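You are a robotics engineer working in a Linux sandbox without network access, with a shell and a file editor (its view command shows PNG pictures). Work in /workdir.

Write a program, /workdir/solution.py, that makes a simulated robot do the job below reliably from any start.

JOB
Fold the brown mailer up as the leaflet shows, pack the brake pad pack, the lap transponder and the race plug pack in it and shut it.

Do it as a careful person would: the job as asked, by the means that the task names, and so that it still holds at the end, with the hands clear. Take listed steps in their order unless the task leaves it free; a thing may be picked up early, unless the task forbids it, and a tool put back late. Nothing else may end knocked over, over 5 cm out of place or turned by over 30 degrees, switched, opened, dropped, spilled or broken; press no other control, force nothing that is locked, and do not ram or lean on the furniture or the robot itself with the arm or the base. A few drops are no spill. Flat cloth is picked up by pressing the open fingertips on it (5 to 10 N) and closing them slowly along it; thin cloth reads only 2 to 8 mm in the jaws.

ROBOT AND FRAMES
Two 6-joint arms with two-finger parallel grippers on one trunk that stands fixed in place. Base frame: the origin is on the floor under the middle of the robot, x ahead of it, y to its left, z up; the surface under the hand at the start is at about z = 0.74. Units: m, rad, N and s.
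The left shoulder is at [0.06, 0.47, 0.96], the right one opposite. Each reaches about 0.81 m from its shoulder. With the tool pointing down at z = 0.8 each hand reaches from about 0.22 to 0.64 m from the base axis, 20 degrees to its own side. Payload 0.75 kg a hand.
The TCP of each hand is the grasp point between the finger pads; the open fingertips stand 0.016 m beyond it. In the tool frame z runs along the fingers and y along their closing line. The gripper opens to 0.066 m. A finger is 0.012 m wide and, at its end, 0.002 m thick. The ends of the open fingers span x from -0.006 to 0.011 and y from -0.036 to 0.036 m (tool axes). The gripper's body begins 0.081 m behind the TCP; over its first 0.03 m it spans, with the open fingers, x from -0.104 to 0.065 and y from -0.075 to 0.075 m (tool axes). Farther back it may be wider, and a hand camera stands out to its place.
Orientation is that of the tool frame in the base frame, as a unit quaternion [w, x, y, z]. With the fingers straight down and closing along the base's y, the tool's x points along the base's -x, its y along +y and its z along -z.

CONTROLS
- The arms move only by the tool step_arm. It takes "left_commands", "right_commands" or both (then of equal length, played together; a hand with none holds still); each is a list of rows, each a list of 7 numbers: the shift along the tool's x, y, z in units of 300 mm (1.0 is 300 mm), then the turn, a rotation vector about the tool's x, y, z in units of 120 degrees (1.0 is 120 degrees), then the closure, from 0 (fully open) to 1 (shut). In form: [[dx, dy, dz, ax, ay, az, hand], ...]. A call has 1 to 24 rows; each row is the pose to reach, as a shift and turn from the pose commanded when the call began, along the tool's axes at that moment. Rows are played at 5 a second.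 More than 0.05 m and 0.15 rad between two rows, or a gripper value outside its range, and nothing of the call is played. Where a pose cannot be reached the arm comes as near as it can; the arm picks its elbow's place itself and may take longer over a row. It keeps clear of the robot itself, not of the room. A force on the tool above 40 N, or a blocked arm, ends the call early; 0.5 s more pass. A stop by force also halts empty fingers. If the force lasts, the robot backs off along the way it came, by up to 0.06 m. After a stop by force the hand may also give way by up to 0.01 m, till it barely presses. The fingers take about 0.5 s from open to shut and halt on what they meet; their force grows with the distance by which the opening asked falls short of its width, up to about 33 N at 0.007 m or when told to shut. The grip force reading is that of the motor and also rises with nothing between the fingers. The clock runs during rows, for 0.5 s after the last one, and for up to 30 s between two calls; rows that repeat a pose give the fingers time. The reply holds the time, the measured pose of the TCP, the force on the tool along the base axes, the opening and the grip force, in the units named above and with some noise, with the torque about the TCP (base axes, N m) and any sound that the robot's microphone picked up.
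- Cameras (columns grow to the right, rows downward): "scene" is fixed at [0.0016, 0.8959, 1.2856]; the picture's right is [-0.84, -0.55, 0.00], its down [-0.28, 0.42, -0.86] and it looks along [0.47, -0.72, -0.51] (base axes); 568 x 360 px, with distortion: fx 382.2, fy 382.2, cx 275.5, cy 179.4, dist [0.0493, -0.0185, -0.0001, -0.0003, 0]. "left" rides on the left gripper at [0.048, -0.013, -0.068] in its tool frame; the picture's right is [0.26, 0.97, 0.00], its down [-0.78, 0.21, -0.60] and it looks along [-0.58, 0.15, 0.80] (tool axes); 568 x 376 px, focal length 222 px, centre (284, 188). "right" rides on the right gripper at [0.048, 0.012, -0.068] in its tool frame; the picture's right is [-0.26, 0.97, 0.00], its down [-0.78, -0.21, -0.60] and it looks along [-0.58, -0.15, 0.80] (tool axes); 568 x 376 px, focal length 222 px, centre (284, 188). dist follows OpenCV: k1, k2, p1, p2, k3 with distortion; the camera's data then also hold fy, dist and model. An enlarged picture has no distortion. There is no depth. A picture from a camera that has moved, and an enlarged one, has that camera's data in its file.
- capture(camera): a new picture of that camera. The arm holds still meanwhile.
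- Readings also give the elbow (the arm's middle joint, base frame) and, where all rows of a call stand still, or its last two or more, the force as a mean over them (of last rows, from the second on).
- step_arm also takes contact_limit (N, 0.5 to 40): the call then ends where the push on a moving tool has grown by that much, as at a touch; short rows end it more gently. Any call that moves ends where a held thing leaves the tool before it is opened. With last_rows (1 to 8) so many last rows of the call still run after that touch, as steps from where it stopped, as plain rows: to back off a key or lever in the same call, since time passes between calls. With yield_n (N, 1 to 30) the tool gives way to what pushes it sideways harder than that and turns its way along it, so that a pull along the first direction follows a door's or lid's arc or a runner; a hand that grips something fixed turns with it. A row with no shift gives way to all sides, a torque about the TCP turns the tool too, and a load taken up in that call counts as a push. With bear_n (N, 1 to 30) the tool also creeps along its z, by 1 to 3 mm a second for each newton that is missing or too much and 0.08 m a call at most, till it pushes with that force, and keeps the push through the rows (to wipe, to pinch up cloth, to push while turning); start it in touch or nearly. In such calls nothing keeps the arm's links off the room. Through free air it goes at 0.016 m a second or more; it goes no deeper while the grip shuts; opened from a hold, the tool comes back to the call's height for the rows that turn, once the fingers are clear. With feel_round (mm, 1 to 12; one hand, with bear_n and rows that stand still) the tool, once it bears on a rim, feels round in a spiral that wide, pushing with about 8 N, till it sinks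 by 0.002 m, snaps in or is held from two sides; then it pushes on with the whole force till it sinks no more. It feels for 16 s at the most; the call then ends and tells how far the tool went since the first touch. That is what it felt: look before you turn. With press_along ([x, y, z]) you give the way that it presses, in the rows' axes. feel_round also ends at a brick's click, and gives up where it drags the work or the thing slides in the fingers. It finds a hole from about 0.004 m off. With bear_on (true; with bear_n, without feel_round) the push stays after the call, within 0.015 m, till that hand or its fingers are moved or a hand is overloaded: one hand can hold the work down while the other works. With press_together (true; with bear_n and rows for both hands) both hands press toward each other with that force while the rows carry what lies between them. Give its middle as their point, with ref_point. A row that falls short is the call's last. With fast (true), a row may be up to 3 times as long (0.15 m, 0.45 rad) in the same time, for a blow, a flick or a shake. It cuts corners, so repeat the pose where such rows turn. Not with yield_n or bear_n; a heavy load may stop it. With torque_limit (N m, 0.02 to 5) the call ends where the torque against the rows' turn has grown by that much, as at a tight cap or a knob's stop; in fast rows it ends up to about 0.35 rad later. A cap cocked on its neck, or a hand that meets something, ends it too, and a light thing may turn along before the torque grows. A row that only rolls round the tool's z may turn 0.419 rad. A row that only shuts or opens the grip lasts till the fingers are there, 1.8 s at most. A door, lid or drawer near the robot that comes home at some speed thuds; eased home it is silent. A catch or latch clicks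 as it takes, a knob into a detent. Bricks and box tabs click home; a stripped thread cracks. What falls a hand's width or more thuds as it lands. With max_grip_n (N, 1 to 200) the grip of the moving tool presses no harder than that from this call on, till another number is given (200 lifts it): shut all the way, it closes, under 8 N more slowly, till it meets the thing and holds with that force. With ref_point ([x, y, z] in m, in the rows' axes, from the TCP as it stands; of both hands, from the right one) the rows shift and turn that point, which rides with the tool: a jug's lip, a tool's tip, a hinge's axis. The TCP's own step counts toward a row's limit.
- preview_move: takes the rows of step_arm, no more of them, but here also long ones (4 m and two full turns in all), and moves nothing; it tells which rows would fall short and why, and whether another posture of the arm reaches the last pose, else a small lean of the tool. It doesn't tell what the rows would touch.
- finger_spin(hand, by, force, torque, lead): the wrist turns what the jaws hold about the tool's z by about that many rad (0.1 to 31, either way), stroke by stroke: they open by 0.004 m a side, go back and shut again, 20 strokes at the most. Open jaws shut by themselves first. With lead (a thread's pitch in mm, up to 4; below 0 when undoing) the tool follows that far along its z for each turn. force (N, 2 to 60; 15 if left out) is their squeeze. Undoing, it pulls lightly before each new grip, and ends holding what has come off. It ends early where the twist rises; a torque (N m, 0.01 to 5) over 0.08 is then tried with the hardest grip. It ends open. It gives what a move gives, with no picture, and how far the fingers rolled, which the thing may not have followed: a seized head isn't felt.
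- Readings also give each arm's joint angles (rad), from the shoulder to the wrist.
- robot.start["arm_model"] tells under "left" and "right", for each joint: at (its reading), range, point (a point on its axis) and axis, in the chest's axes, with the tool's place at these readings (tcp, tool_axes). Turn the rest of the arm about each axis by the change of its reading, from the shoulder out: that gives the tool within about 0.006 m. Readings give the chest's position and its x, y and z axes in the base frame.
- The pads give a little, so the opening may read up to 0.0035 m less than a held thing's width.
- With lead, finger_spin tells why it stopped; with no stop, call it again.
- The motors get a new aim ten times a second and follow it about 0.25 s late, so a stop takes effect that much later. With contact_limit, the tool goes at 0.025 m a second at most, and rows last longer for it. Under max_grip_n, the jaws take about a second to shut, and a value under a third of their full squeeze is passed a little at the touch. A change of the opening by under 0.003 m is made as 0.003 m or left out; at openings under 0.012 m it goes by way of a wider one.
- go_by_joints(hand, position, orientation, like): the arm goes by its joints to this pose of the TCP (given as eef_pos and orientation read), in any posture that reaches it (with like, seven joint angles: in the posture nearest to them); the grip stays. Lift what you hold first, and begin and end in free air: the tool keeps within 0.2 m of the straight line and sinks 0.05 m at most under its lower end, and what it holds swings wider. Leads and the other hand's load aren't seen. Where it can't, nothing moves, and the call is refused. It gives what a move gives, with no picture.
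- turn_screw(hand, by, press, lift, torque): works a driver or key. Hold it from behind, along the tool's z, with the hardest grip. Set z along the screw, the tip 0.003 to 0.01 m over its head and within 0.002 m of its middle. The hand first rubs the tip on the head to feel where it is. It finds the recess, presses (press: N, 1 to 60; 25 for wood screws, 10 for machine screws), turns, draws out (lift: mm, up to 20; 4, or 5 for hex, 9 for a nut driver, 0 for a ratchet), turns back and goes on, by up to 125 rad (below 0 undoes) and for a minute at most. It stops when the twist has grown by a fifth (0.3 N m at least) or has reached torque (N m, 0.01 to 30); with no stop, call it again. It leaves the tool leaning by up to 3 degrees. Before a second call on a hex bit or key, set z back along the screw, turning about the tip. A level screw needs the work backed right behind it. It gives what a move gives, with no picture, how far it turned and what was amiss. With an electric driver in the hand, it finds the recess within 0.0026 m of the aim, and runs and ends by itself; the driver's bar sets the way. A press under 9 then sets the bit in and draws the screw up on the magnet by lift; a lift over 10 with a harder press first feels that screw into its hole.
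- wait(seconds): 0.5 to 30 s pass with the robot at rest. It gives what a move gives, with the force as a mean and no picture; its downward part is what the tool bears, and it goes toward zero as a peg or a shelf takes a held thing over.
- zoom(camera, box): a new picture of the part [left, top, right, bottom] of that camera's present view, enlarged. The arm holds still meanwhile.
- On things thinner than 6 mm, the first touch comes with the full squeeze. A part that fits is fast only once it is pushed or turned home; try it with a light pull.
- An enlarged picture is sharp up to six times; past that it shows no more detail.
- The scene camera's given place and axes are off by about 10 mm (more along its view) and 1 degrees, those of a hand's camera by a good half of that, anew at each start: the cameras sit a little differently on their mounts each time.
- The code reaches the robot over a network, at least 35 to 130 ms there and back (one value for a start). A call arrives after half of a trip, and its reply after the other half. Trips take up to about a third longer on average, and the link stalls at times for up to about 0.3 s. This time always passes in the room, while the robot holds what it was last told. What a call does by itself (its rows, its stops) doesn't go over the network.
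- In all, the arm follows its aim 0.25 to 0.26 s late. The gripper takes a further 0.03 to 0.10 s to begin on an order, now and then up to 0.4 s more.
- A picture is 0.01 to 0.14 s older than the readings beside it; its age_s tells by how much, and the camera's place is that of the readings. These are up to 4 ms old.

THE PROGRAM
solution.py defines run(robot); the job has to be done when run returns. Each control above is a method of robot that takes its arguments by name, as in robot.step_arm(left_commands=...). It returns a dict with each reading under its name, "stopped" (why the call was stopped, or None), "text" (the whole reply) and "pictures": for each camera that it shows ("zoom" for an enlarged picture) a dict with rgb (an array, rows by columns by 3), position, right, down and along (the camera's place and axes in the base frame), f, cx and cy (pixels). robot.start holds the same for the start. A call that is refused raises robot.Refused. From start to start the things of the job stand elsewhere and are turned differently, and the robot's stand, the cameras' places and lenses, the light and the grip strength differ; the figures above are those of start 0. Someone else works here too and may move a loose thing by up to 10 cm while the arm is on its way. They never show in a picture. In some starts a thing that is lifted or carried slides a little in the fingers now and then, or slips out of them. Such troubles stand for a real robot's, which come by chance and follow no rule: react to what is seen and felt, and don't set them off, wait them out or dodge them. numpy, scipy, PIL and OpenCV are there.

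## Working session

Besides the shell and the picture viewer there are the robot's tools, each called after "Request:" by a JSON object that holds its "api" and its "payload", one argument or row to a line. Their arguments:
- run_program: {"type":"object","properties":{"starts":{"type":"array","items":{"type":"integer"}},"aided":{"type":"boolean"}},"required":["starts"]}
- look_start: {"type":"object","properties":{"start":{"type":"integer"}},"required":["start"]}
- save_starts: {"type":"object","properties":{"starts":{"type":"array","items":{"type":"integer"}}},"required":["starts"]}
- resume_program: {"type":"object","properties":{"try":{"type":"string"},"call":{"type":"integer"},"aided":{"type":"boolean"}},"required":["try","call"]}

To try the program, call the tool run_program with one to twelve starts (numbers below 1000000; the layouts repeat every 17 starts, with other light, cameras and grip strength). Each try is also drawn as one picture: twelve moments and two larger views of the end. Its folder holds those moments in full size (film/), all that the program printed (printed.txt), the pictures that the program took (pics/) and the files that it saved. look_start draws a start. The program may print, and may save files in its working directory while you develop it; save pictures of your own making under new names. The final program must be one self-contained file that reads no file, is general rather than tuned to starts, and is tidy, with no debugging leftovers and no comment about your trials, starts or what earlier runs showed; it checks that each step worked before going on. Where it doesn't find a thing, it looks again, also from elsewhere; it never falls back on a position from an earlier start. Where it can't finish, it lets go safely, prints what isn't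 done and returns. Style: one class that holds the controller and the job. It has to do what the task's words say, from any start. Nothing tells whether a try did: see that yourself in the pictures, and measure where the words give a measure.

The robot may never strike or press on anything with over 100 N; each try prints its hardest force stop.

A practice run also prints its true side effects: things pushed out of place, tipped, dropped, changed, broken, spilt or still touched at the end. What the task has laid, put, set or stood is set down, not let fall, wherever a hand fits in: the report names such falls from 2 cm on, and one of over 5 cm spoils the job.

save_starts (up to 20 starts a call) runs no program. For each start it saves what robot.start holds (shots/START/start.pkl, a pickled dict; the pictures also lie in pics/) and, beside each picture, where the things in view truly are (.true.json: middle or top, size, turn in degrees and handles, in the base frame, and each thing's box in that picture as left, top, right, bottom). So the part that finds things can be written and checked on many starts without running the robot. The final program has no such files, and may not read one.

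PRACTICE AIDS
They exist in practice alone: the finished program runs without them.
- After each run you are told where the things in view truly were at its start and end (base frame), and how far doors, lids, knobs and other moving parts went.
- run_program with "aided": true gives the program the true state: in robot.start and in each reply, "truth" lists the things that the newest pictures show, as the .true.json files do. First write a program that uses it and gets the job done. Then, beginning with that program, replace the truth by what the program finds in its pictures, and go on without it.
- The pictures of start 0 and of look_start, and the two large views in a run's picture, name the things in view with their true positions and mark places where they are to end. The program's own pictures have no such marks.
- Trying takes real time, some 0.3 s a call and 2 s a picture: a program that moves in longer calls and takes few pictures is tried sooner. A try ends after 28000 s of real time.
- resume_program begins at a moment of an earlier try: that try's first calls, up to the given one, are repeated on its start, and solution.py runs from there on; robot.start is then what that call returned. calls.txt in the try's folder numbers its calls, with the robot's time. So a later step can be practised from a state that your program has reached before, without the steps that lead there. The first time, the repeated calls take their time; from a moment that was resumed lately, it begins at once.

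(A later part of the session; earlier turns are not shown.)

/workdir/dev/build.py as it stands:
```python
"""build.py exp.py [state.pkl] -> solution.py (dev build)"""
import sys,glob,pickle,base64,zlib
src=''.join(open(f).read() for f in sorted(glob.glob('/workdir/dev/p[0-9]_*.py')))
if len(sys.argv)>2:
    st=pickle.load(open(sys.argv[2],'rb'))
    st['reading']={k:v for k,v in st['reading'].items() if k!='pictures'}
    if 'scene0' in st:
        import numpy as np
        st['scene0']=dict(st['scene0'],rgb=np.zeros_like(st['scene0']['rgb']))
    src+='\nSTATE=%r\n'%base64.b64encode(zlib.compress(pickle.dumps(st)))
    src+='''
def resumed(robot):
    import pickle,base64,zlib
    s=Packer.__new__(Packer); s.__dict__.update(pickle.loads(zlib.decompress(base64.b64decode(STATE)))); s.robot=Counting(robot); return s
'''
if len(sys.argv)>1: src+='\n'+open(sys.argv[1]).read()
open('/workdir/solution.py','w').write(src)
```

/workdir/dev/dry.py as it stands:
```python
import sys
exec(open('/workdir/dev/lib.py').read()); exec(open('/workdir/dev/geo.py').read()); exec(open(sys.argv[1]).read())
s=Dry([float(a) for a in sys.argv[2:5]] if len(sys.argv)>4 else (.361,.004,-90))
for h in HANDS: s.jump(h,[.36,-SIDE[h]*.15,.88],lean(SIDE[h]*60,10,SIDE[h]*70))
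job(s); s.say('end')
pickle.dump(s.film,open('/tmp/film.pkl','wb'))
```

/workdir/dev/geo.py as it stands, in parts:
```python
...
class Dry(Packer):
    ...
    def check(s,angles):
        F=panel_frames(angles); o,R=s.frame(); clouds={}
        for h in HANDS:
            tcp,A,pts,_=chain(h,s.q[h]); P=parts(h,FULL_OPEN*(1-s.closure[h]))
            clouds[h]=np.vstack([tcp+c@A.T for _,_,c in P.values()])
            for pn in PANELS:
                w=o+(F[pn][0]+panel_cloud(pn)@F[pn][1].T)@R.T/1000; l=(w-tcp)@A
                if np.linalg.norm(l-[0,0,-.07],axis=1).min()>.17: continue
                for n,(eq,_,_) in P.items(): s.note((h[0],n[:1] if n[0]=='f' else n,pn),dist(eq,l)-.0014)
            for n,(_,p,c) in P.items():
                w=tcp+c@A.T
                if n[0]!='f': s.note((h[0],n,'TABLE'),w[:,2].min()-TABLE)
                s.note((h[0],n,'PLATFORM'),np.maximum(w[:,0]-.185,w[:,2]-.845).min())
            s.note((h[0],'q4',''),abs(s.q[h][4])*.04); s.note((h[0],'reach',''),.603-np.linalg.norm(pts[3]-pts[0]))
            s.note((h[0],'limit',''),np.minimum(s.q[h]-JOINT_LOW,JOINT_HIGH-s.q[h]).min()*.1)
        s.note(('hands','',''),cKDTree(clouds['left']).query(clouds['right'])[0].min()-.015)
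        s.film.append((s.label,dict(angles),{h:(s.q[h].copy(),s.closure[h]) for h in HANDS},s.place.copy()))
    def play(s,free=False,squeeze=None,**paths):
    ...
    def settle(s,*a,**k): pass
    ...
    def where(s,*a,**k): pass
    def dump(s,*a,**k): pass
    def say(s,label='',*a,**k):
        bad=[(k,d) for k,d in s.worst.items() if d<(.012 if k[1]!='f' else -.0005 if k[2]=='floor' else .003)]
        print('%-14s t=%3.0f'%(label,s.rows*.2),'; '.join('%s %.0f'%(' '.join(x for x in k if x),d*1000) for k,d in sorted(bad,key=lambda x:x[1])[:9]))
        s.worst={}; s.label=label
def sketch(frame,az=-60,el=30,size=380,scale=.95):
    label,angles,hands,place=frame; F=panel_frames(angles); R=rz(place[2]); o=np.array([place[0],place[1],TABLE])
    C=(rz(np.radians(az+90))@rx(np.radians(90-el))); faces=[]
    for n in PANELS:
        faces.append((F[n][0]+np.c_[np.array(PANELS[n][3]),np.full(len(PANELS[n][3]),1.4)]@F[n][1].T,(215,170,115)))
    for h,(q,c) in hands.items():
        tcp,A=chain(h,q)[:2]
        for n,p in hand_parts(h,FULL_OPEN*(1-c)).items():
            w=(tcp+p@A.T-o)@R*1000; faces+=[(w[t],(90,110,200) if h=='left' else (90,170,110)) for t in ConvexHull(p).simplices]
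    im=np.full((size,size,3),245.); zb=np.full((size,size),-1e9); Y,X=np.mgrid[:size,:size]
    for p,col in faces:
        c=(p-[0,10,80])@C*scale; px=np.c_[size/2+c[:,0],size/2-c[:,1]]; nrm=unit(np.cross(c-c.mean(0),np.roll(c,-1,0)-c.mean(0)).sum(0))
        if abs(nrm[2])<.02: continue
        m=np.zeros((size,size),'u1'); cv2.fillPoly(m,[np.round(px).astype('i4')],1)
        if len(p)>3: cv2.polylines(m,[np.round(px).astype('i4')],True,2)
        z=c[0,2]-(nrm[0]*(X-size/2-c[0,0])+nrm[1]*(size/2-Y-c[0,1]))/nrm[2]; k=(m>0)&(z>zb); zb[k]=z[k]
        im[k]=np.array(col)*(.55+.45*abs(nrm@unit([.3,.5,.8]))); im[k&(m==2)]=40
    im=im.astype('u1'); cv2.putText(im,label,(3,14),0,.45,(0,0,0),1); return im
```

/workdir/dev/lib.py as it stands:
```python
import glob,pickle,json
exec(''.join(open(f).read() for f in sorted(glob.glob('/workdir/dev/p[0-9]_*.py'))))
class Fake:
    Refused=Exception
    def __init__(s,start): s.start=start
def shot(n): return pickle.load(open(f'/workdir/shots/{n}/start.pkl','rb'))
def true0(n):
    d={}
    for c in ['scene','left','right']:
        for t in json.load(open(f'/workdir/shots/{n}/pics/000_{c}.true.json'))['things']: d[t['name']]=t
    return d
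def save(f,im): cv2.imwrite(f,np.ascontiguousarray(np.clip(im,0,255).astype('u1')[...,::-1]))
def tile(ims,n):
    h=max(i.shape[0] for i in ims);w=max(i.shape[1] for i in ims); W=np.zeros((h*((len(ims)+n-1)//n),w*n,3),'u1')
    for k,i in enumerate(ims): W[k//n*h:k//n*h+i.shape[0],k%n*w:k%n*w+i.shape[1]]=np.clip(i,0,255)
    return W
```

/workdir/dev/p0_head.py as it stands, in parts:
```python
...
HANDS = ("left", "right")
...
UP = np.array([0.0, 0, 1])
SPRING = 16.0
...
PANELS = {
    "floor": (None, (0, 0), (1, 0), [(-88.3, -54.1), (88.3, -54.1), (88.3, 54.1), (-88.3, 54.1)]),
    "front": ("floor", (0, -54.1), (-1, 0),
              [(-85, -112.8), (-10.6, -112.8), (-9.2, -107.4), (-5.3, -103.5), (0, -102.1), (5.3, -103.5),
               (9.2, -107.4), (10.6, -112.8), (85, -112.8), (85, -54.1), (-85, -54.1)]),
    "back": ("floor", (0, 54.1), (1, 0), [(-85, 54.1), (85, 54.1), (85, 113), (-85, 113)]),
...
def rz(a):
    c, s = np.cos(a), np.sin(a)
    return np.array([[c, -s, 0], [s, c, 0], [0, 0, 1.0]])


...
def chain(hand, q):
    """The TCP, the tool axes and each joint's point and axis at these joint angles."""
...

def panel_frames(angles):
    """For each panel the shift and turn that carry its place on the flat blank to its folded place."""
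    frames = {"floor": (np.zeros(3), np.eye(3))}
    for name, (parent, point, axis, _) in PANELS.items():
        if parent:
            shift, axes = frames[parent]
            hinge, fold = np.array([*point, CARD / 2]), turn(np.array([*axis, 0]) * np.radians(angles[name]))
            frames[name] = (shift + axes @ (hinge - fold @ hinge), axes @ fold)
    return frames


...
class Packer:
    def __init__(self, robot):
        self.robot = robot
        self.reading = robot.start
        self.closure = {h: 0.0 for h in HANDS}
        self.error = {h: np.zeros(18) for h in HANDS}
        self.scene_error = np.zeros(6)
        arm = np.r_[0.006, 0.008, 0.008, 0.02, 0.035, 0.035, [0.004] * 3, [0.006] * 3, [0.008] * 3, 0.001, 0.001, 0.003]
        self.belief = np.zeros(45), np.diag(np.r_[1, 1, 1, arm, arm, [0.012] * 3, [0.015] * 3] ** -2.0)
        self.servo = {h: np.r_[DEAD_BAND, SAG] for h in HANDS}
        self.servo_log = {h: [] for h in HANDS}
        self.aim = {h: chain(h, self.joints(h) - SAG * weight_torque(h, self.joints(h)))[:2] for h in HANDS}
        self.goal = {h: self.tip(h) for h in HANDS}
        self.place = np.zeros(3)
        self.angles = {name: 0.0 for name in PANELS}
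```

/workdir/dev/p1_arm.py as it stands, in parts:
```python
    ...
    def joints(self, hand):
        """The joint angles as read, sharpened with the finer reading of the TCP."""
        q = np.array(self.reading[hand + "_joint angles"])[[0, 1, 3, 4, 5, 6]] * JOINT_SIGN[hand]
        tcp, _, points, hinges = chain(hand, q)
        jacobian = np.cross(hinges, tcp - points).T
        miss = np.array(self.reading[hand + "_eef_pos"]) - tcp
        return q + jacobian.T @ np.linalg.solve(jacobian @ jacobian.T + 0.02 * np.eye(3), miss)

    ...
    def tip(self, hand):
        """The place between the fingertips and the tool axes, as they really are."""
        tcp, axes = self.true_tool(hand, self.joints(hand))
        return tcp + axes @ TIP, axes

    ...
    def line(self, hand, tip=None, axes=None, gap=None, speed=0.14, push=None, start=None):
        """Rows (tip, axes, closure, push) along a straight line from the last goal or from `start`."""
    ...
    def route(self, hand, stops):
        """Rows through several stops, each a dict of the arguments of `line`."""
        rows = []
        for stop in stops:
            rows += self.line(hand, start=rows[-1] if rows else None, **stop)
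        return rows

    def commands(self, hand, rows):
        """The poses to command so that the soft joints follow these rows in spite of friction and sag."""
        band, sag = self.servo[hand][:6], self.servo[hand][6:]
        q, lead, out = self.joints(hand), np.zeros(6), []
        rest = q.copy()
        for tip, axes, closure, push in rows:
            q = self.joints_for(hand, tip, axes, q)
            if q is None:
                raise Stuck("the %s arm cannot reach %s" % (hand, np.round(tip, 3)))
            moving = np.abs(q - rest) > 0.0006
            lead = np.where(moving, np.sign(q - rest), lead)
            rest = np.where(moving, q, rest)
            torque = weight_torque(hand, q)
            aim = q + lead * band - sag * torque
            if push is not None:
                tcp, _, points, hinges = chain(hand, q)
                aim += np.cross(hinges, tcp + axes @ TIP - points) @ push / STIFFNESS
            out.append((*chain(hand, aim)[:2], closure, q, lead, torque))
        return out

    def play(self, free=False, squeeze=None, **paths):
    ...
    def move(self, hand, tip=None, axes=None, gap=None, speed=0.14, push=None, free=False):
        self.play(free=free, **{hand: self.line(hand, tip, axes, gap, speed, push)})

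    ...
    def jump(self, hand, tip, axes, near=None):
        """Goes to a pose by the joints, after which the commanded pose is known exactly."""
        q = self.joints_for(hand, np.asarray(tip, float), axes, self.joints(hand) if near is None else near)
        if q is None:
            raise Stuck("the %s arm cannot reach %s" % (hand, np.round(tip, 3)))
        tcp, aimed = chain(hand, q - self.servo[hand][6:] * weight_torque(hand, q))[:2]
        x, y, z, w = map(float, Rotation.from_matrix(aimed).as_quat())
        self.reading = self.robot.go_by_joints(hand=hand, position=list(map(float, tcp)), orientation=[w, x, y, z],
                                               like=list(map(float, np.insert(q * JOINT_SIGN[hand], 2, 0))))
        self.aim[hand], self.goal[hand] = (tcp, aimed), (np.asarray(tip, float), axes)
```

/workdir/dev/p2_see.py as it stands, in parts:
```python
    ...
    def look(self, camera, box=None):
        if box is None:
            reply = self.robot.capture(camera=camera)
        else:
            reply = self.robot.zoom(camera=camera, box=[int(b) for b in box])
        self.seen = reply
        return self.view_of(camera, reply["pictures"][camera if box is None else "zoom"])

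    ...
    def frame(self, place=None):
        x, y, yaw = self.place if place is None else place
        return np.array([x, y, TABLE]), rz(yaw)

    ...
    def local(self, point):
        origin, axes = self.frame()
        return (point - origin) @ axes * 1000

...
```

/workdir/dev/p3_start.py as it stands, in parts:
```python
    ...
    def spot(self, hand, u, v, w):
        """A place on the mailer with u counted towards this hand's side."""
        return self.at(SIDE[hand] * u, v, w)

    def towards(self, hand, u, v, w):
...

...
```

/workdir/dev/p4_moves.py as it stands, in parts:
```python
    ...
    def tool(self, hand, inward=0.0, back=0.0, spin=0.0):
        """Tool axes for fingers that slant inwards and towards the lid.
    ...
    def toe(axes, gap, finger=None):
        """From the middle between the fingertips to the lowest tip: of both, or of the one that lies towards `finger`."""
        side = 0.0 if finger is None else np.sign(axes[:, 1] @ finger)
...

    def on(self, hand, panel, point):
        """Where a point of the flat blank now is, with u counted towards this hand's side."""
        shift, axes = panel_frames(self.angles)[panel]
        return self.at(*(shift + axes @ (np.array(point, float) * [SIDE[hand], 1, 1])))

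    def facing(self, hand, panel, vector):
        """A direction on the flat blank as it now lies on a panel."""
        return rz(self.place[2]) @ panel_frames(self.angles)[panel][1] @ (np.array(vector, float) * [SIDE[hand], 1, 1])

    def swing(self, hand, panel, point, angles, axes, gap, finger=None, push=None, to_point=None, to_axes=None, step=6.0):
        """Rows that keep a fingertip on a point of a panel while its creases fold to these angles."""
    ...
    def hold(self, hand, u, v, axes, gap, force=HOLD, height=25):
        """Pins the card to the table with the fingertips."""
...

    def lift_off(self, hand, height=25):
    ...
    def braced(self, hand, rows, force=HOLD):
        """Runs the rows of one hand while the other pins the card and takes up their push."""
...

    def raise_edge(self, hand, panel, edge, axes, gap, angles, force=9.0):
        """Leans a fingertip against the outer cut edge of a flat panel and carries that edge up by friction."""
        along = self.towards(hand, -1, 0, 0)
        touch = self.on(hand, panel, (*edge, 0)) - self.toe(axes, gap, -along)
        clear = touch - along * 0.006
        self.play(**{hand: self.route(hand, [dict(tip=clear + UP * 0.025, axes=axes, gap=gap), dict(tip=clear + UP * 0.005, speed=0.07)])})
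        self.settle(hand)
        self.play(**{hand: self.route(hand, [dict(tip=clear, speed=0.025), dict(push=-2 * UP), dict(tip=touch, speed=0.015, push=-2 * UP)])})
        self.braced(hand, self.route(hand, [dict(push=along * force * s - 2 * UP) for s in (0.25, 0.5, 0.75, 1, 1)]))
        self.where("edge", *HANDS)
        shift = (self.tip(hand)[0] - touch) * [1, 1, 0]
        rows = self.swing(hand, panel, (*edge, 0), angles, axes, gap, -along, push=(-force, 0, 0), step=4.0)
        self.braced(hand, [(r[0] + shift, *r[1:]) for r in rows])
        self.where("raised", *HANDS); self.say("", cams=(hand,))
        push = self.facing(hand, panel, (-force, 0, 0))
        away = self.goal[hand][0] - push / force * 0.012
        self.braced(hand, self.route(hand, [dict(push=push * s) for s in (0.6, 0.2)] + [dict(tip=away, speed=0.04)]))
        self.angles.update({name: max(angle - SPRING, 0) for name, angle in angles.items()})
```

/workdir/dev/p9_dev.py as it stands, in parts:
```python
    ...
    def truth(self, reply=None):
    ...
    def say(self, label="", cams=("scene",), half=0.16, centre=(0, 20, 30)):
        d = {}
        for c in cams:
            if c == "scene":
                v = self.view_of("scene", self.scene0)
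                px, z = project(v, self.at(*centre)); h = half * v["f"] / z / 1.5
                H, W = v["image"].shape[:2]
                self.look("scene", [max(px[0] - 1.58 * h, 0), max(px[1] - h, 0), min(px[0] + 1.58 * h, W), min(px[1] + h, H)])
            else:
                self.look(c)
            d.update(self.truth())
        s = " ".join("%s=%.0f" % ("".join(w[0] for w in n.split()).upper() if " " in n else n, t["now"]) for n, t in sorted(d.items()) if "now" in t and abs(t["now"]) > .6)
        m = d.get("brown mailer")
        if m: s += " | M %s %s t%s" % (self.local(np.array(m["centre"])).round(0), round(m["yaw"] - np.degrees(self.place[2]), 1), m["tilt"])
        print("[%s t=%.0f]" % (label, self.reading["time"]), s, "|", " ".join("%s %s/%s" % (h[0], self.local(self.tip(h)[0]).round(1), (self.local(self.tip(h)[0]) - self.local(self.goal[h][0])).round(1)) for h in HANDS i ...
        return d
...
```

```bash
cd /workdir && python3 - <<'E'
s=open('dev/p4_moves.py').read()
i=s.index('    def raise_edge')
s=s[:i]+'''    def raise_edge(self, hand, panel, edge, way, axes, gap, angles, force=9.0):
        """Leans a fingertip against the cut edge of a flat panel and carries that edge up by friction."""
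        along = self.towards(hand, *way, 0)
        touch = self.on(hand, panel, (*edge, 0)) - self.toe(axes, gap, -along)
        clear = touch - along * 0.006
        self.play(**{hand: self.route(hand, [dict(tip=clear + UP * 0.025, axes=axes, gap=gap), dict(tip=clear + UP * 0.005, speed=0.07)])})
        self.settle(hand)
        self.play(**{hand: self.route(hand, [dict(tip=clear, speed=0.025), dict(push=-2 * UP), dict(tip=touch, speed=0.015, push=-2 * UP)])})
        self.braced(hand, self.route(hand, [dict(push=along * force * s - 2 * UP) for s in (0.25, 0.5, 0.75, 1, 1)]))
        self.where("edge", *HANDS)
        shift = (self.tip(hand)[0] - touch) * [1, 1, 0]
        rows = self.swing(hand, panel, (*edge, 0), angles, axes, gap, -along, push=np.r_[way, 0] * force, step=2.5)
        self.braced(hand, [(r[0] + shift, *r[1:]) for r in rows])
        self.where("raised", *HANDS); self.say("", cams=(hand,))
        rows = self.swing(hand, panel, (*edge, 0), {name: angle - SPRING for name, angle in angles.items()}, axes, gap, -along, push=np.r_[way, 0] * force, step=4)
        self.braced(hand, [(r[0] + shift, *r[1:3], r[3] * s) for r, s in zip(rows, np.linspace(0.8, 0, len(rows)))])
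        self.move(hand, self.goal[hand][0] - self.facing(hand, panel, (*way, 0)) * 0.012, speed=0.04)
'''
s=s.replace('''        shift, axes = panel_frames(self.angles)[panel]
        return self.at''','''        shift, axes = panel_frames(self.angles, self.base)[panel]
        return self.at''').replace("panel_frames(self.angles)[panel][1]","panel_frames(self.angles, self.base)[panel][1]")
open('dev/p4_moves.py','w').write(s)
s=open('dev/p0_head.py').read()
s=s.replace('''def panel_frames(angles):
    """For each panel the shift and turn that carry its place on the flat blank to its folded place."""''','''def panel_frames(angles, base="floor"):
    """For each panel the shift and turn from its place on the flat blank to its folded place, with `base` lying flat."""''')
s=s.replace('''axes @ fold)
    return frames''','''axes @ fold)
    origin, back = frames[base]
    return {name: ((shift - origin) @ back, back.T @ axes) for name, (shift, axes) in frames.items()}''')
s=s.replace('''        self.angles = {name: 0.0 for name in PANELS}
''','''        self.angles = {name: 0.0 for name in PANELS}
        self.base = "floor"
''')
open('dev/p0_head.py','w').write(s)
s=open('dev/geo.py').read()
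s=s.replace("F=panel_frames(angles); o,R=s.frame()","F=panel_frames(angles,s.base); o,R=s.frame()").replace("s.place.copy()))","s.place.copy(),s.base))").replace("label,angles,hands,place=frame; F=panel_frames(angles)","label,angles,hands,place,base=frame; F=panel_frames(angles,base)")
open('dev/geo.py','w').write(s)
s=open('dev/build.py').read()
s=s.replace("s=Packer.__new__(Packer); s.__dict__","s=Packer(robot); s.__dict__")
open('dev/build.py','w').write(s)
E
cat > dev/e6.py <<'E'
def job(s):
    L,R='left','right'
    A=s.tool(R,0,12,0)
    s.play(left=s.line(L,s.spot(L,0,85,60),s.tool(L,28,0,0),gap=.04),right=s.line(R,s.spot(R,22,-88,60),A,gap=.066))
    s.hold(L,0,85,s.tool(L,28,0,0),.04)
    s.say('hold',cams=())
    s.base='back'
    s.raise_edge(R,'front',(22,-112.8),(0,1),A,.066,{'back':36})
    s.say('floor up',cams=(R,'scene'))
    s.move(R,s.goal[R][0]+UP*.04)
    s.lift_off(L,50); s.base='floor'
    s.say('rocked',cams=(L,'scene'))
def run(robot):
    s=resumed(robot); job(s); s.dump('a')
E
python3 dev/dry.py dev/e6.py .39 0 -90; python3 dev/build.py dev/e6.py runs/015_start5/moved.pkl
```

```text
hold           t=  6 hands -8; l f back 0
               t= 14 r f front -1; l f back 0
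floor up       t= 17 r f front -1; l f back 0
rocked         t= 19 l f back 0
end            t= 19 
```

Request:
{"api": "resume_program", "payload": {
  "try": "015_start5",
  "call": 30,
  "aided": true
}}

```text
start 5: the program ran to its end; ended at 56 s after 16 calls; force stops 0; side effects: none; picture: runs/024_start5/film.png
truly, at the start (base frame, m): brown mailer middle [0.361, 0.004, 0.741], turned -90.0 degrees; brake pad pack middle [0.498, 0.306, 0.748], turned 74.0 degrees; brown mailer inside top [0.365, 0.004, 0.743], turned -90.0 degrees; lap transponder middle [0.56, -0.348, 0.749], turned 84.0 degrees; race plug pack middle [0.412, -0.36, 0.751], turned 53.0 degrees; brown mailer left outer wall middle [0.362, 0.122, 0.741], turned to -0.0 degrees (shut 90.0, open 0.0); brown mailer left front ear middle [0.28, 0.113, 0.741], turned to -0.0 degrees (shut 90.0, open 0.0); brown mailer front wall middle [0.278, 0.005, 0.741], turned to 0.0 degrees (shut 90.0, open 0.0); brown mailer left wall top middle [0.363, 0.155, 0.741], turned to 0.0 degrees (shut 90.0, open 0.0); brown mailer left back ear middle [0.444, 0.112, 0.741], turned to 0.0 degrees (shut 90.0, open 0.0); brown mailer back wall middle [0.445, 0.003, 0.741], turned to -0.0 degrees (shut 90.0, open 0.0); brown mailer left inner wall middle [0.363, 0.187, 0.741], turned to 0.0 degrees (shut 90.0, open 0.0); brown mailer right outer wall middle [0.361, -0.114, 0.741], turned to -0.0 degrees (shut 90.0, open 0.0); brown mailer right front ear middle [0.279, -0.104, 0.741], turned to -0.0 degrees (shut 90.0, open 0.0); brown mailer left lid wing middle [0.528, 0.101, 0.741], turned to 0.0 degrees (shut 90.0, open 0.0); brown mailer lid middle [0.527, 0.003, 0.741], turned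 to -0.0 degrees (shut 90.0, open 0.0)
truly, at the end (base frame, m): brown mailer middle [0.391, 0.002, 0.742], turned -89.0 degrees; brake pad pack middle [0.498, 0.306, 0.748], turned 74.0 degrees; brown mailer inside top [0.395, 0.002, 0.743], turned -89.0 degrees; lap transponder middle [0.56, -0.348, 0.749], turned 84.0 degrees; race plug pack middle [0.412, -0.36, 0.751], turned 53.0 degrees; brown mailer back wall middle [0.475, 0.004, 0.742], turned to 0.3 degrees (shut 90.0, open 0.0); brown mailer lid middle [0.556, 0.005, 0.742], turned to 0.1 degrees (shut 90.0, open 0.0); brown mailer front wall middle [0.308, 0.001, 0.742], turned to -0.2 degrees (shut 90.0, open 0.0); brown mailer right back ear middle [0.475, -0.105, 0.742], turned to 0.0 degrees (shut 90.0, open 0.0); brown mailer left back ear middle [0.471, 0.112, 0.742], turned to 0.0 degrees (shut 90.0, open 0.0); brown mailer right lid wing middle [0.558, -0.093, 0.742], turned to 0.0 degrees (shut 90.0, open 0.0); brown mailer left lid wing middle [0.555, 0.104, 0.742], turned to 0.1 degrees (shut 90.0, open 0.0); brown mailer right front ear middle [0.311, -0.108, 0.742], turned to -0.0 degrees (shut 90.0, open 0.0); brown mailer right outer wall middle [0.393, -0.116, 0.742], turned to 0.0 degrees (shut 90.0, open 0.0); brown mailer left outer wall middle [0.389, 0.12, 0.742], turned to 0.0 degrees (shut 90.0, open 0.0); brown mailer tuck flap middle [0.635, 0.006, 0.743], turned to -0.0 degrees (shut 90.0, open 0.0)
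truly, parts that move: brown mailer left outer wall turns from 90 (shut) to 0 (open) degrees: -0 at the start, -0 to -0 on the way, 0 at the end; brown mailer left front ear turns from 90 (shut) to 0 (open) degrees: -0 at the start, -0 to -0 on the way, -0 at the end; brown mailer front wall turns from 90 (shut) to 0 (open) degrees: 0 at the start, -0.2 to 0 on the way, -0.2 at the end; brown mailer left wall top turns from 90 (shut) to 0 (open) degrees: 0 at the start, 0 to 0 on the way, -0 at the end; brown mailer left back ear turns from 90 (shut) to 0 (open) degrees: 0 at the start, 0 to 0 on the way, 0 at the end; brown mailer back wall turns from 90 (shut) to 0 (open) degrees: -0 at the start, -0 to 0.3 on the way, 0.3 at the end; brown mailer left inner wall turns from 90 (shut) to 0 (open) degrees: 0 at the start, 0 to 0 on the way, -0 at the end; brown mailer right outer wall turns from 90 (shut) to 0 (open) degrees: -0 at the start, -0 to -0 on the way, 0 at the end
[hold t=41]  | l [ 5.5 86.2  4.1]/[ 1.1  1.2 -1. ] r [ 22.1 -90.   59.5]/[ 0.1 -2.  -0.5]
   edge l [ 2.8 83.3  4.3]/[-1.6 -1.7 -0.9] g39.8 F[10. 14. 11.] r [ 20.2 -80.1   7. ]/[-1.8  0.4  0.1] g66.0 F[  6. -11.  -0.]
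   raised l [ 3.5 84.4  4.1]/[-1.  -0.6 -1. ] g39.8 F[-9. -5. 23.] r [ 35.1 -27.9  99.6]/[14.9 21.1 -5.6] g66.0 F[-1.  0. -6.]
[ t=50]  | M [ 2. -2.  2.] 0.3 t0 | l [ 3.5 84.4  4.1]/[-1.  -0.6 -1. ] r [ 35.1 -27.9  99.6]/[14.9 21.1 -5.6]
[floor up t=53]  | M [ 2. -2.  2.] 0.3 t0 | l [ 3.3 84.2  4.3]/[-1.1 -0.8 -0.8] r [ 19.1 -80.1  66.5]/[-1.1  1.7 -1.7]
[rocked t=56]  | M [ 3. -2.  2.] 0.3 t0 | l [ 5.5 87.  54.9]/[ 1.1  2.  -0.3] r [ 20.7 -81.5 106.6]/[ 0.5  0.3 -1.5]
DUMP a t 55.5 calls 16
```

```bash
cd /workdir && python3 - <<'E'
s=open('dev/p4_moves.py').read()
s=s.replace('''        self.braced(hand, [(r[0] + shift, *r[1:]) for r in rows])
        self.where("raised", *HANDS); self.say("", cams=(hand,))
''','''        rows = [(r[0] + shift, *r[1:]) for r in rows]
        for a, b in ((0, 1), (1, 2), (2, 3), (3, 5), (5, 8), (8, 99)):
            self.braced(hand, rows[a:b]); self.look(hand, [284, 105, 464, 224]); self.say("", cams=(hand,))
''')
open('dev/p4_moves.py','w').write(s)
E
python3 dev/build.py dev/e6.py runs/015_start5/moved.pkl
```

```text
(no output)
```

Request:
{"api": "resume_program", "payload": {
  "try": "015_start5",
  "call": 30,
  "aided": true
}}

```text
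start 5: the program ran to its end; ended at 62 s after 34 calls; force stops 0; side effects: none; picture: runs/025_start5/film.png
truly, at the start (base frame, m): brown mailer middle [0.361, 0.004, 0.741], turned -90.0 degrees; brake pad pack middle [0.498, 0.306, 0.748], turned 74.0 degrees; brown mailer inside top [0.365, 0.004, 0.743], turned -90.0 degrees; lap transponder middle [0.56, -0.348, 0.749], turned 84.0 degrees; race plug pack middle [0.412, -0.36, 0.751], turned 53.0 degrees; brown mailer left outer wall middle [0.362, 0.122, 0.741], turned to -0.0 degrees (shut 90.0, open 0.0); brown mailer left front ear middle [0.28, 0.113, 0.741], turned to -0.0 degrees (shut 90.0, open 0.0); brown mailer front wall middle [0.278, 0.005, 0.741], turned to 0.0 degrees (shut 90.0, open 0.0); brown mailer left wall top middle [0.363, 0.155, 0.741], turned to 0.0 degrees (shut 90.0, open 0.0); brown mailer left back ear middle [0.444, 0.112, 0.741], turned to 0.0 degrees (shut 90.0, open 0.0); brown mailer back wall middle [0.445, 0.003, 0.741], turned to -0.0 degrees (shut 90.0, open 0.0); brown mailer left inner wall middle [0.363, 0.187, 0.741], turned to 0.0 degrees (shut 90.0, open 0.0); brown mailer right outer wall middle [0.361, -0.114, 0.741], turned to -0.0 degrees (shut 90.0, open 0.0); brown mailer right front ear middle [0.279, -0.104, 0.741], turned to -0.0 degrees (shut 90.0, open 0.0); brown mailer left lid wing middle [0.528, 0.101, 0.741], turned to 0.0 degrees (shut 90.0, open 0.0); brown mailer lid middle [0.527, 0.003, 0.741], turned to -0.0 degrees (shut 90.0, open 0.0)
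truly, at the end (base frame, m): brown mailer middle [0.391, 0.003, 0.745], turned -89.0 degrees; brake pad pack middle [0.498, 0.306, 0.748], turned 74.0 degrees; brown mailer inside top [0.395, 0.004, 0.746], turned -89.0 degrees; lap transponder middle [0.56, -0.348, 0.749], turned 84.0 degrees; race plug pack middle [0.412, -0.36, 0.751], turned 53.0 degrees; brown mailer back wall middle [0.475, 0.005, 0.743], turned to 6.2 degrees (shut 90.0, open 0.0); brown mailer lid middle [0.556, 0.006, 0.747], turned to 0.3 degrees (shut 90.0, open 0.0); brown mailer front wall middle [0.308, 0.002, 0.75], turned to 0.5 degrees (shut 90.0, open 0.0); brown mailer right back ear middle [0.475, -0.104, 0.743], turned to 0.0 degrees (shut 90.0, open 0.0); brown mailer left back ear middle [0.471, 0.113, 0.743], turned to 0.0 degrees (shut 90.0, open 0.0); brown mailer right lid wing middle [0.559, -0.092, 0.747], turned to 0.0 degrees (shut 90.0, open 0.0); brown mailer left lid wing middle [0.555, 0.105, 0.747], turned to 0.0 degrees (shut 90.0, open 0.0); brown mailer right front ear middle [0.311, -0.107, 0.75], turned to 0.0 degrees (shut 90.0, open 0.0); brown mailer right outer wall middle [0.393, -0.115, 0.745], turned to 0.9 degrees (shut 90.0, open 0.0); brown mailer left outer wall middle [0.389, 0.121, 0.745], turned to 0.9 degrees (shut 90.0, open 0.0); brown mailer tuck flap middle [0.634, 0.007, 0.751], turned to -0.0 degrees (shut 90.0, open 0.0)
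truly, parts that move: brown mailer left outer wall turns from 90 (shut) to 0 (open) degrees: -0 at the start, -0 to 2 on the way, 0.9 at the end; brown mailer left front ear turns from 90 (shut) to 0 (open) degrees: -0 at the start, -0 to -0 on the way, 0 at the end; brown mailer front wall turns from 90 (shut) to 0 (open) degrees: 0 at the start, 0 to 7 on the way, 0.5 at the end; brown mailer left wall top turns from 90 (shut) to 0 (open) degrees: 0 at the start, 0 to 0 on the way, -0 at the end; brown mailer left back ear turns from 90 (shut) to 0 (open) degrees: 0 at the start, 0 to 0 on the way, 0 at the end; brown mailer back wall turns from 90 (shut) to 0 (open) degrees: -0 at the start, -0 to 31.8 on the way, 6.2 at the end; brown mailer left inner wall turns from 90 (shut) to 0 (open) degrees: 0 at the start, 0 to 0 on the way, -0 at the end; brown mailer right outer wall turns from 90 (shut) to 0 (open) degrees: -0 at the start, -0 to 2 on the way, 0.9 at the end
[hold t=41]  | l [ 6.6 87.   4.2]/[ 2.2  2.  -0.9] r [ 22.2 -90.2  59.7]/[ 0.2 -2.2 -0.3]
   edge l [ 3.6 84.4  4.4]/[-0.8 -0.6 -0.8] g39.4 F[ 9. 14. 11.] r [ 20.6 -79.7   7.2]/[-1.4  0.8  0.4] g66.0 F[  4. -11.  -0.]
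[ t=49] BW=2 | M [ 1. -2.  3.] 0.3 t2 | l [ 3.9 85.4  4.1]/[-0.5  0.4 -1.1] r [ 21.  -79.   10.3]/[ 0.4  0.6 -3.6]
[ t=50] BW=4 FW=1 | M [ 1. -2.  5.] 0.3 t4 | l [ 3.9 85.4  4.3]/[-0.5  0.4 -0.9] r [ 21.1 -78.6  17.2]/[ 0.5  0.6 -3.6]
[ t=51] BW=6 FW=2 LOW=1 ROW=1 | M [ 1. -2.  7.] 0.3 t6 | l [ 3.9 85.4  4.3]/[-0.5  0.4 -0.9] r [ 21.3 -77.9  24.7]/[ 0.7  0.7 -3.1]
[ t=52] BW=9 FW=4 LOW=1 ROW=1 | M [ 2. -1. 10.] 0.3 t9 | l [ 3.9 85.5  4.4]/[-0.5  0.5 -0.8] r [ 22.  -75.8  37.2]/[ 1.4  0.6 -4.4]
[ t=54] BW=15 FW=7 LOW=1 ROW=1 | M [ 2. -0. 16.] 0.3 t15 | l [ 3.9 85.7  4.4]/[-0.6  0.7 -0.8] r [ 22.2 -70.5  57.3]/[ 1.6  0.4 -4.6]
[ t=56] BW=32 FW=7 LOW=2 ROW=2 | M [ 1.  7. 30.] 0.3 t32 | l [ 3.7 85.5  4.6]/[-0.7  0.5 -0.6] r [ 21.8 -49.4 101. ]/[ 1.2 -0.7 -4.2]
[floor up t=58] BW=6 LOW=1 ROW=1 | M [ 2. -2.  7.] 0.3 t6 | l [ 3.5 85.2  4.4]/[-0.9  0.2 -0.7] r [ 19.1 -82.9  67.1]/[-1.6 -1.5 -1.1]
[rocked t=62] BW=6 LOW=1 ROW=1 | M [ 2. -2.  5.] 0.3 t3 | l [ 4.8 85.6 53.9]/[ 0.4  0.6 -1.3] r [ 20.2 -82.7 107.2]/[-0.4 -1.3 -1. ]
DUMP a t 61.5 calls 34
```

```bash
cd /workdir && python3 dev/pics.py 25 0 6 3 .66 zoom
```

```text
(no output)
```

View /tmp/a.png

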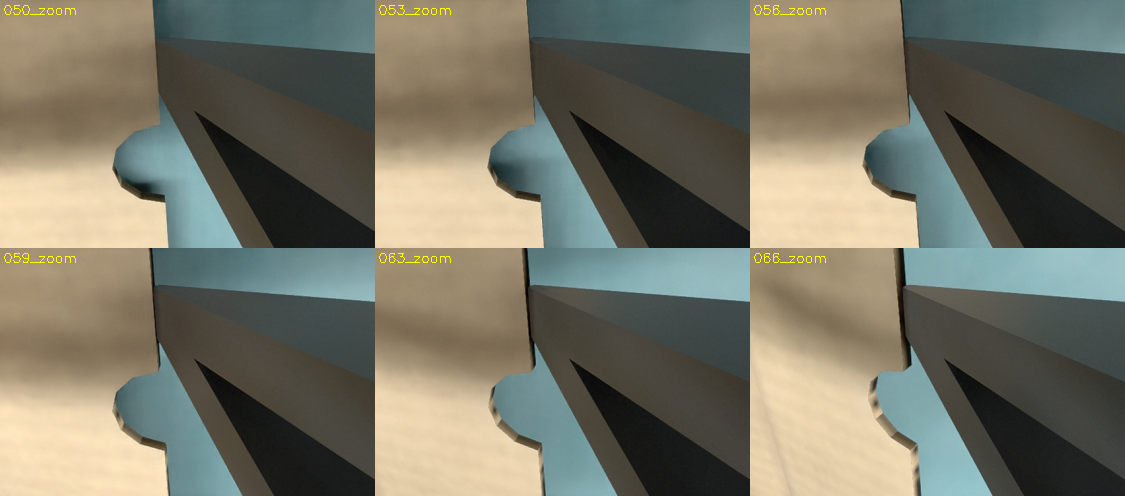

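```bash
cd /workdir && python3 - <<'E'
s=open('dev/p9_dev.py').read()
s=s.replace('"%s=%.0f" % (""','"%s=%.1f" % (""').replace("> .6))","> .9))")
open('dev/p9_dev.py','w').write(s)
E
cat > dev/e7.py <<'E'
def job(s):
    L,R='left','right'
    A=s.tool(R,0,12,0); gap=.066; force=8
    s.play(left=s.line(L,s.spot(L,0,85,60),s.tool(L,28,0,0),gap=.04),right=s.line(R,s.spot(R,22,-88,60),A,gap=.066))
    s.hold(L,0,85,s.tool(L,28,0,0),.04)
    s.base='back'; hand=R; edge=(22,-112.8); axes=A; panel='front'
    along = s.towards(hand, 0,1, 0)
    touch = s.on(hand, panel, (*edge, 0)) - s.toe(axes, gap, -along)
    clear = touch - along * 0.006
    s.play(**{hand: s.route(hand, [dict(tip=clear + UP * 0.025, axes=axes, gap=gap), dict(tip=clear + UP * 0.005, speed=0.07)])})
    s.settle(hand)
    s.play(**{hand: s.route(hand, [dict(tip=clear, speed=0.025), dict(push=-2 * UP), dict(tip=touch, speed=0.015, push=-2 * UP)])})
    s.braced(hand, s.route(hand, [dict(push=along * force * k - 2 * UP) for k in (0.25, 0.5, 0.75, 1, 1)]))
    def to(a,step=2):
        s.braced(hand,s.swing(hand, panel, (*edge, 0), {'back':a}, axes, gap, -along, push=np.r_[0,1, 0] * force, step=step))
        s.look(R); t=s.truth(); print(a,'t=%.1f'%s.reading['time'],'BW',t['back wall']['now'] if 'back wall' in t else t['brown mailer']['tilt'],'FW',t['front wall']['now'],(s.local(s.tip(R)[0])-s.local(s.goal[R][0])).round(1),(np.array(s.reading['right_force'])@rz(s.place[2])).round(0))
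    to(3,.5); to(8,1)
    for a in (14,20,26,32,32.1,32.2,32.3,26,20,14,20,32,44,56,56.1,48,40,32,24): to(a)
def run(robot):
    s=resumed(robot); job(s)
E
python3 dev/build.py dev/e7.py runs/015_start5/moved.pkl
```

```text
(no output)
```

Request:
{"api": "resume_program", "payload": {
  "try": "015_start5",
  "call": 30,
  "aided": true
}}

```text
start 5: the program ran to its end; ended at 77 s after 49 calls; force stops 0; side effects: post box back is still touched; picture: runs/026_start5/film.png
truly, at the start (base frame, m): brown mailer middle [0.361, 0.004, 0.741], turned -90.0 degrees; brake pad pack middle [0.498, 0.306, 0.748], turned 74.0 degrees; brown mailer inside top [0.365, 0.004, 0.743], turned -90.0 degrees; lap transponder middle [0.56, -0.348, 0.749], turned 84.0 degrees; race plug pack middle [0.412, -0.36, 0.751], turned 53.0 degrees; brown mailer left outer wall middle [0.362, 0.122, 0.741], turned to -0.0 degrees (shut 90.0, open 0.0); brown mailer left front ear middle [0.28, 0.113, 0.741], turned to -0.0 degrees (shut 90.0, open 0.0); brown mailer front wall middle [0.278, 0.005, 0.741], turned to 0.0 degrees (shut 90.0, open 0.0); brown mailer left wall top middle [0.363, 0.155, 0.741], turned to 0.0 degrees (shut 90.0, open 0.0); brown mailer left back ear middle [0.444, 0.112, 0.741], turned to 0.0 degrees (shut 90.0, open 0.0); brown mailer back wall middle [0.445, 0.003, 0.741], turned to -0.0 degrees (shut 90.0, open 0.0); brown mailer left inner wall middle [0.363, 0.187, 0.741], turned to 0.0 degrees (shut 90.0, open 0.0); brown mailer right outer wall middle [0.361, -0.114, 0.741], turned to -0.0 degrees (shut 90.0, open 0.0); brown mailer right front ear middle [0.279, -0.104, 0.741], turned to -0.0 degrees (shut 90.0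, open 0.0); brown mailer left lid wing middle [0.528, 0.101, 0.741], turned to 0.0 degrees (shut 90.0, open 0.0); brown mailer lid middle [0.527, 0.003, 0.741], turned to -0.0 degrees (shut 90.0, open 0.0)
truly, at the end (base frame, m): brown mailer middle [0.389, 0.003, 0.742], turned -89.0 degrees; brake pad pack middle [0.498, 0.306, 0.748], turned 74.0 degrees; brown mailer inside top [0.393, 0.003, 0.744], turned -89.0 degrees; lap transponder middle [0.56, -0.348, 0.749], turned 84.0 degrees; race plug pack middle [0.412, -0.36, 0.751], turned 53.0 degrees; brown mailer back wall middle [0.473, 0.004, 0.741], turned to 0.8 degrees (shut 90.0, open 0.0); brown mailer lid middle [0.554, 0.005, 0.742], turned to 0.2 degrees (shut 90.0, open 0.0); brown mailer front wall middle [0.306, 0.002, 0.743], turned to -0.1 degrees (shut 90.0, open 0.0); brown mailer left back ear middle [0.47, 0.113, 0.742], turned to 0.0 degrees (shut 90.0, open 0.0); brown mailer right back ear middle [0.472, -0.104, 0.742], turned to 0.0 degrees (shut 90.0, open 0.0); brown mailer right front ear middle [0.308, -0.107, 0.743], turned to -0.0 degrees (shut 90.0, open 0.0); brown mailer left lid wing middle [0.554, 0.104, 0.742], turned to 0.0 degrees (shut 90.0, open 0.0); brown mailer right lid wing middle [0.556, -0.093, 0.742], turned to 0.0 degrees (shut 90.0, open 0.0); brown mailer right outer wall middle [0.39, -0.115, 0.742], turned to 0.2 degrees (shut 90.0, open 0.0); brown mailer left outer wall middle [0.387, 0.121, 0.742], turned to 0.1 degrees (shut 90.0, open 0.0); brown mailer right wall top middle [0.391, -0.148, 0.742], turned to -0.0 degrees (shut 90.0, open 0.0)
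truly, parts that move: brown mailer left outer wall turns from 90 (shut) to 0 (open) degrees: -0 at the start, -0 to 1.3 on the way, 0.1 at the end; brown mailer left front ear turns from 90 (shut) to 0 (open) degrees: -0 at the start, -0 to -0 on the way, 0 at the end; brown mailer front wall turns from 90 (shut) to 0 (open) degrees: 0 at the start, -0.1 to 6.5 on the way, -0.1 at the end; brown mailer left wall top turns from 90 (shut) to 0 (open) degrees: 0 at the start, 0 to 0 on the way, -0 at the end; brown mailer left back ear turns from 90 (shut) to 0 (open) degrees: 0 at the start, 0 to 0 on the way, 0 at the end; brown mailer back wall turns from 90 (shut) to 0 (open) degrees: -0 at the start, -0 to 16.1 on the way, 0.8 at the end; brown mailer left inner wall turns from 90 (shut) to 0 (open) degrees: 0 at the start, 0 to 0 on the way, -0 at the end; brown mailer right outer wall turns from 90 (shut) to 0 (open) degrees: -0 at the start, -0 to 1.2 on the way, 0.2 at the end
3 t=49.3 BW 2.3 FW 0.2 [ 1.1 -0.  -2.2] [ 2. -8. -7.]
8 t=51.0 BW 6.0 FW 2.2 [ 1.1 -0.1 -3.8] [ 1. -7. -8.]
14 t=52.2 BW 10.8 FW 4.7 [ 0.8 -0.3 -4.8] [ 0. -7. -8.]
20 t=53.5 BW 16.1 FW 6.5 [ 1.1 -0.2 -4.3] [-1. -6. -7.]
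26 t=54.8 BW 0.8 FW -0.1 [14.6 23.7 -2.6] [ 1. -0. -6.]
32 t=56.0 BW 0.8 FW -0.1 [13.2 20.  -4.6] [-1. -0. -6.]
32.1 t=56.9 BW 0.8 FW -0.1 [14.1 19.4 -4. ] [-7.  5. -5.]
32.2 t=58.0 BW 0.8 FW -0.1 [12.4 18.9 -3.7] [ 0.  0. -5.]
32.3 t=58.9 BW 0.8 FW -0.1 [12.5 18.8 -3.6] [-12.   8.  -4.]
26 t=60.4 BW 0.8 FW -0.1 [12.3 20.6 -1.7] [-2.  1.  3.]
20 t=61.6 BW 0.8 FW -0.1 [11.5 22.3 -0.5] [-2.  3.  4.]
14 t=62.9 BW 0.8 FW -0.1 [11.2 23.5  1. ] [-2.  1.  4.]
20 t=64.2 BW 0.8 FW -0.1 [12.1 21.6 -1.4] [-0. -1. -6.]
32 t=66.0 BW 0.8 FW -0.1 [13.6 19.7 -4.6] [ 0.  1. -7.]
44 t=67.9 BW 0.8 FW -0.1 [11.4 17.1 -4.1] [13. -9. -1.]
56 t=69.8 BW 0.8 FW -0.1 [11.  12.9 -6. ] [ 14. -10.  -2.]
56.1 t=70.7 BW 0.8 FW -0.1 [ 9.7 12.5 -2.7] [ 6. -2. -5.]
48 t=72.3 BW 0.8 FW -0.1 [10.6 14.5 -7.7] [-17.  11.  -1.]
40 t=73.8 BW 0.8 FW -0.1 [12.1 16.7 -6.5] [-16.   9.  -3.]
32 t=75.3 BW 0.8 FW -0.1 [12.  19.5 -3.2] [-4.  2.  4.]
24 t=76.8 BW 0.8 FW -0.1 [12.2 21.1  0.1] [-1.  0.  4.]
```

```bash
cd /workdir && python3 - <<'E'
s=open('dev/p1_arm.py').read()
s=s.replace('''        q, lead, out = self.joints(hand), np.zeros(6), []
        rest = q.copy()
''','''        q, out = self.joints(hand), []
        rest, lead = self.bearing[hand] or (q, np.zeros(6))
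''')
s=s.replace('''            out.append((*chain(hand, aim)[:2], closure, q, lead, torque))
''','''            out.append((*chain(hand, aim)[:2], closure, q, lead, torque))
        self.bearing[hand] = None if rows[-1][3] is None else (rest, lead)
''')
s=s.replace('''        self.aim[hand], self.goal[hand] = (tcp, aimed), (np.asarray(tip, float), axes)''','''        self.aim[hand], self.goal[hand], self.bearing[hand] = (tcp, aimed), (np.asarray(tip, float), axes), None''')
open('dev/p1_arm.py','w').write(s)
s=open('dev/p0_head.py').read()
s=s.replace('''        self.servo_log =''','''        self.bearing = {h: None for h in HANDS}
        self.servo_log =''')
open('dev/p0_head.py','w').write(s)
s=open('dev/e7.py').read()
s=s.replace("s.tool(R,0,12,0)","s.tool(R,0,15,0)").replace("force=8","force=10").replace("s.spot(R,22,-88,60)","s.spot(R,10,-88,60)").replace("edge=(22,-112.8)","edge=(0,-103.7)").replace("along * 0.006","along * 0.008")
s=s.replace("to(3,.5); to(8,1)","s.look(R,[284,105,464,224]); to(3,.5); to(12,1.5)").replace("(14,20,26,32,32.1,32.2,32.3,26,20,14,20,32,44,56,56.1,48,40,32,24): to(a)","(22,32,32.1,26,20,14,32,44,56,56.1,48,40,32,24): to(a); s.look(R,[284,105,464,224])")
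open('dev/e7.py','w').write(s)
E
python3 dev/build.py dev/e7.py runs/015_start5/moved.pkl
```

```text
(no output)
```

Request:
{"api": "resume_program", "payload": {
  "try": "015_start5",
  "call": 30,
  "aided": true
}}

```text
start 5: the program ran to its end; ended at 75 s after 55 calls; force stops 0; side effects: post box back is still touched; picture: runs/027_start5/film.png
truly, at the start (base frame, m): brown mailer middle [0.361, 0.004, 0.741], turned -90.0 degrees; brake pad pack middle [0.498, 0.306, 0.748], turned 74.0 degrees; brown mailer inside top [0.365, 0.004, 0.743], turned -90.0 degrees; lap transponder middle [0.56, -0.348, 0.749], turned 84.0 degrees; race plug pack middle [0.412, -0.36, 0.751], turned 53.0 degrees; brown mailer left outer wall middle [0.362, 0.122, 0.741], turned to -0.0 degrees (shut 90.0, open 0.0); brown mailer left front ear middle [0.28, 0.113, 0.741], turned to -0.0 degrees (shut 90.0, open 0.0); brown mailer front wall middle [0.278, 0.005, 0.741], turned to 0.0 degrees (shut 90.0, open 0.0); brown mailer left wall top middle [0.363, 0.155, 0.741], turned to 0.0 degrees (shut 90.0, open 0.0); brown mailer left back ear middle [0.444, 0.112, 0.741], turned to 0.0 degrees (shut 90.0, open 0.0); brown mailer back wall middle [0.445, 0.003, 0.741], turned to -0.0 degrees (shut 90.0, open 0.0); brown mailer left inner wall middle [0.363, 0.187, 0.741], turned to 0.0 degrees (shut 90.0, open 0.0); brown mailer right outer wall middle [0.361, -0.114, 0.741], turned to -0.0 degrees (shut 90.0, open 0.0); brown mailer right front ear middle [0.279, -0.104, 0.741], turned to -0.0 degrees (shut 90.0, open 0.0); brown mailer left lid wing middle [0.528, 0.101, 0.741], turned to 0.0 degrees (shut 90.0, open 0.0); brown mailer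 lid middle [0.527, 0.003, 0.741], turned to -0.0 degrees (shut 90.0, open 0.0)
truly, at the end (base frame, m): brown mailer middle [0.391, 0.002, 0.747], turned -89.0 degrees; brake pad pack middle [0.498, 0.306, 0.748], turned 74.0 degrees; brown mailer inside top [0.395, 0.002, 0.748], turned -89.0 degrees; lap transponder middle [0.56, -0.348, 0.749], turned 84.0 degrees; race plug pack middle [0.412, -0.36, 0.751], turned 53.0 degrees; brown mailer back wall middle [0.474, 0.003, 0.741], turned to 5.8 degrees (shut 90.0, open 0.0); brown mailer lid middle [0.556, 0.004, 0.742], turned to 0.2 degrees (shut 90.0, open 0.0); brown mailer front wall middle [0.308, 0.001, 0.756], turned to 0.8 degrees (shut 90.0, open 0.0); brown mailer left back ear middle [0.471, 0.112, 0.742], turned to 0.1 degrees (shut 90.0, open 0.0); brown mailer right back ear middle [0.474, -0.106, 0.741], turned to 0.0 degrees (shut 90.0, open 0.0); brown mailer left lid wing middle [0.555, 0.103, 0.742], turned to 0.0 degrees (shut 90.0, open 0.0); brown mailer right lid wing middle [0.558, -0.094, 0.742], turned to 0.0 degrees (shut 90.0, open 0.0); brown mailer right front ear middle [0.31, -0.107, 0.756], turned to 0.0 degrees (shut 90.0, open 0.0); brown mailer right outer wall middle [0.392, -0.116, 0.748], turned to 1.3 degrees (shut 90.0, open 0.0); brown mailer left outer wall middle [0.389, 0.12, 0.748], turned to 1.3 degrees (shut 90.0, open 0.0); brown mailer left front ear middle [0.308, 0.11, 0.756], turned to 0.0 degrees (shut 90.0, open 0.0)
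truly, parts that move: brown mailer left outer wall turns from 90 (shut) to 0 (open) degrees: -0 at the start, -0 to 2.9 on the way, 1.3 at the end; brown mailer left front ear turns from 90 (shut) to 0 (open) degrees: -0 at the start, -0 to -0 on the way, 0 at the end; brown mailer front wall turns from 90 (shut) to 0 (open) degrees: 0 at the start, 0 to 5.6 on the way, 0.8 at the end; brown mailer left wall top turns from 90 (shut) to 0 (open) degrees: 0 at the start, 0 to 0 on the way, -0 at the end; brown mailer left back ear turns from 90 (shut) to 0 (open) degrees: 0 at the start, 0 to 0.1 on the way, 0.1 at the end; brown mailer back wall turns from 90 (shut) to 0 (open) degrees: -0 at the start, -0 to 28.7 on the way, 5.8 at the end; brown mailer left inner wall turns from 90 (shut) to 0 (open) degrees: 0 at the start, 0 to 0 on the way, -0 at the end; brown mailer right outer wall turns from 90 (shut) to 0 (open) degrees: -0 at the start, -0 to 2.9 on the way, 1.3 at the end
3 t=50.3 BW 1.9 FW -0.0 [-1.3  1.1 -3.5] [-7. -7. -8.]
12 t=52.2 BW 10.1 FW 3.3 [-1.1  0.9 -2.9] [-2. -8. -7.]
22 t=53.9 BW 19.3 FW 5.6 [-0.6  0.7 -2.4] [-4. -7. -6.]
32 t=55.6 BW 28.3 FW 5.6 [-0.4 -0.4 -4.2] [-3. -7. -5.]
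32.1 t=56.6 BW 28.7 FW 5.6 [-0.5 -0.1 -3.6] [-3. -7. -5.]
26 t=58.1 BW 24.1 FW 5.6 [-0.1  2.1  0.1] [-7. -5.  6.]
20 t=59.5 BW 18.5 FW 5.1 [0.4 2.2 0.3] [-5. -7.  6.]
14 t=60.9 BW 13.4 FW 3.4 [0.1 2.  1.5] [-3. -6.  7.]
32 t=63.5 BW 5.8 FW 0.8 [19.3 28.1 -6.7] [-2.  1. -6.]
44 t=65.4 BW 5.8 FW 0.8 [15.8 22.3 -4.6] [14. -9. -1.]
56 t=67.4 BW 5.8 FW 0.8 [14.  16.2 -7.5] [ 15. -10.  -1.]
56.1 t=68.3 BW 5.8 FW 0.8 [13.9 16.  -7.6] [ 15. -10.  -1.]
48 t=70.1 BW 5.8 FW 0.8 [16.2 20.9 -9.8] [-18.  11.  -1.]
40 t=71.7 BW 5.8 FW 0.8 [16.8 23.5 -7.9] [-17.  10.  -2.]
32 t=73.2 BW 5.8 FW 0.8 [17.7 25.2 -7.5] [-7.  4.  2.]
24 t=74.8 BW 5.8 FW 0.8 [17.1 29.3 -0.7] [-2.  2.  4.]
```

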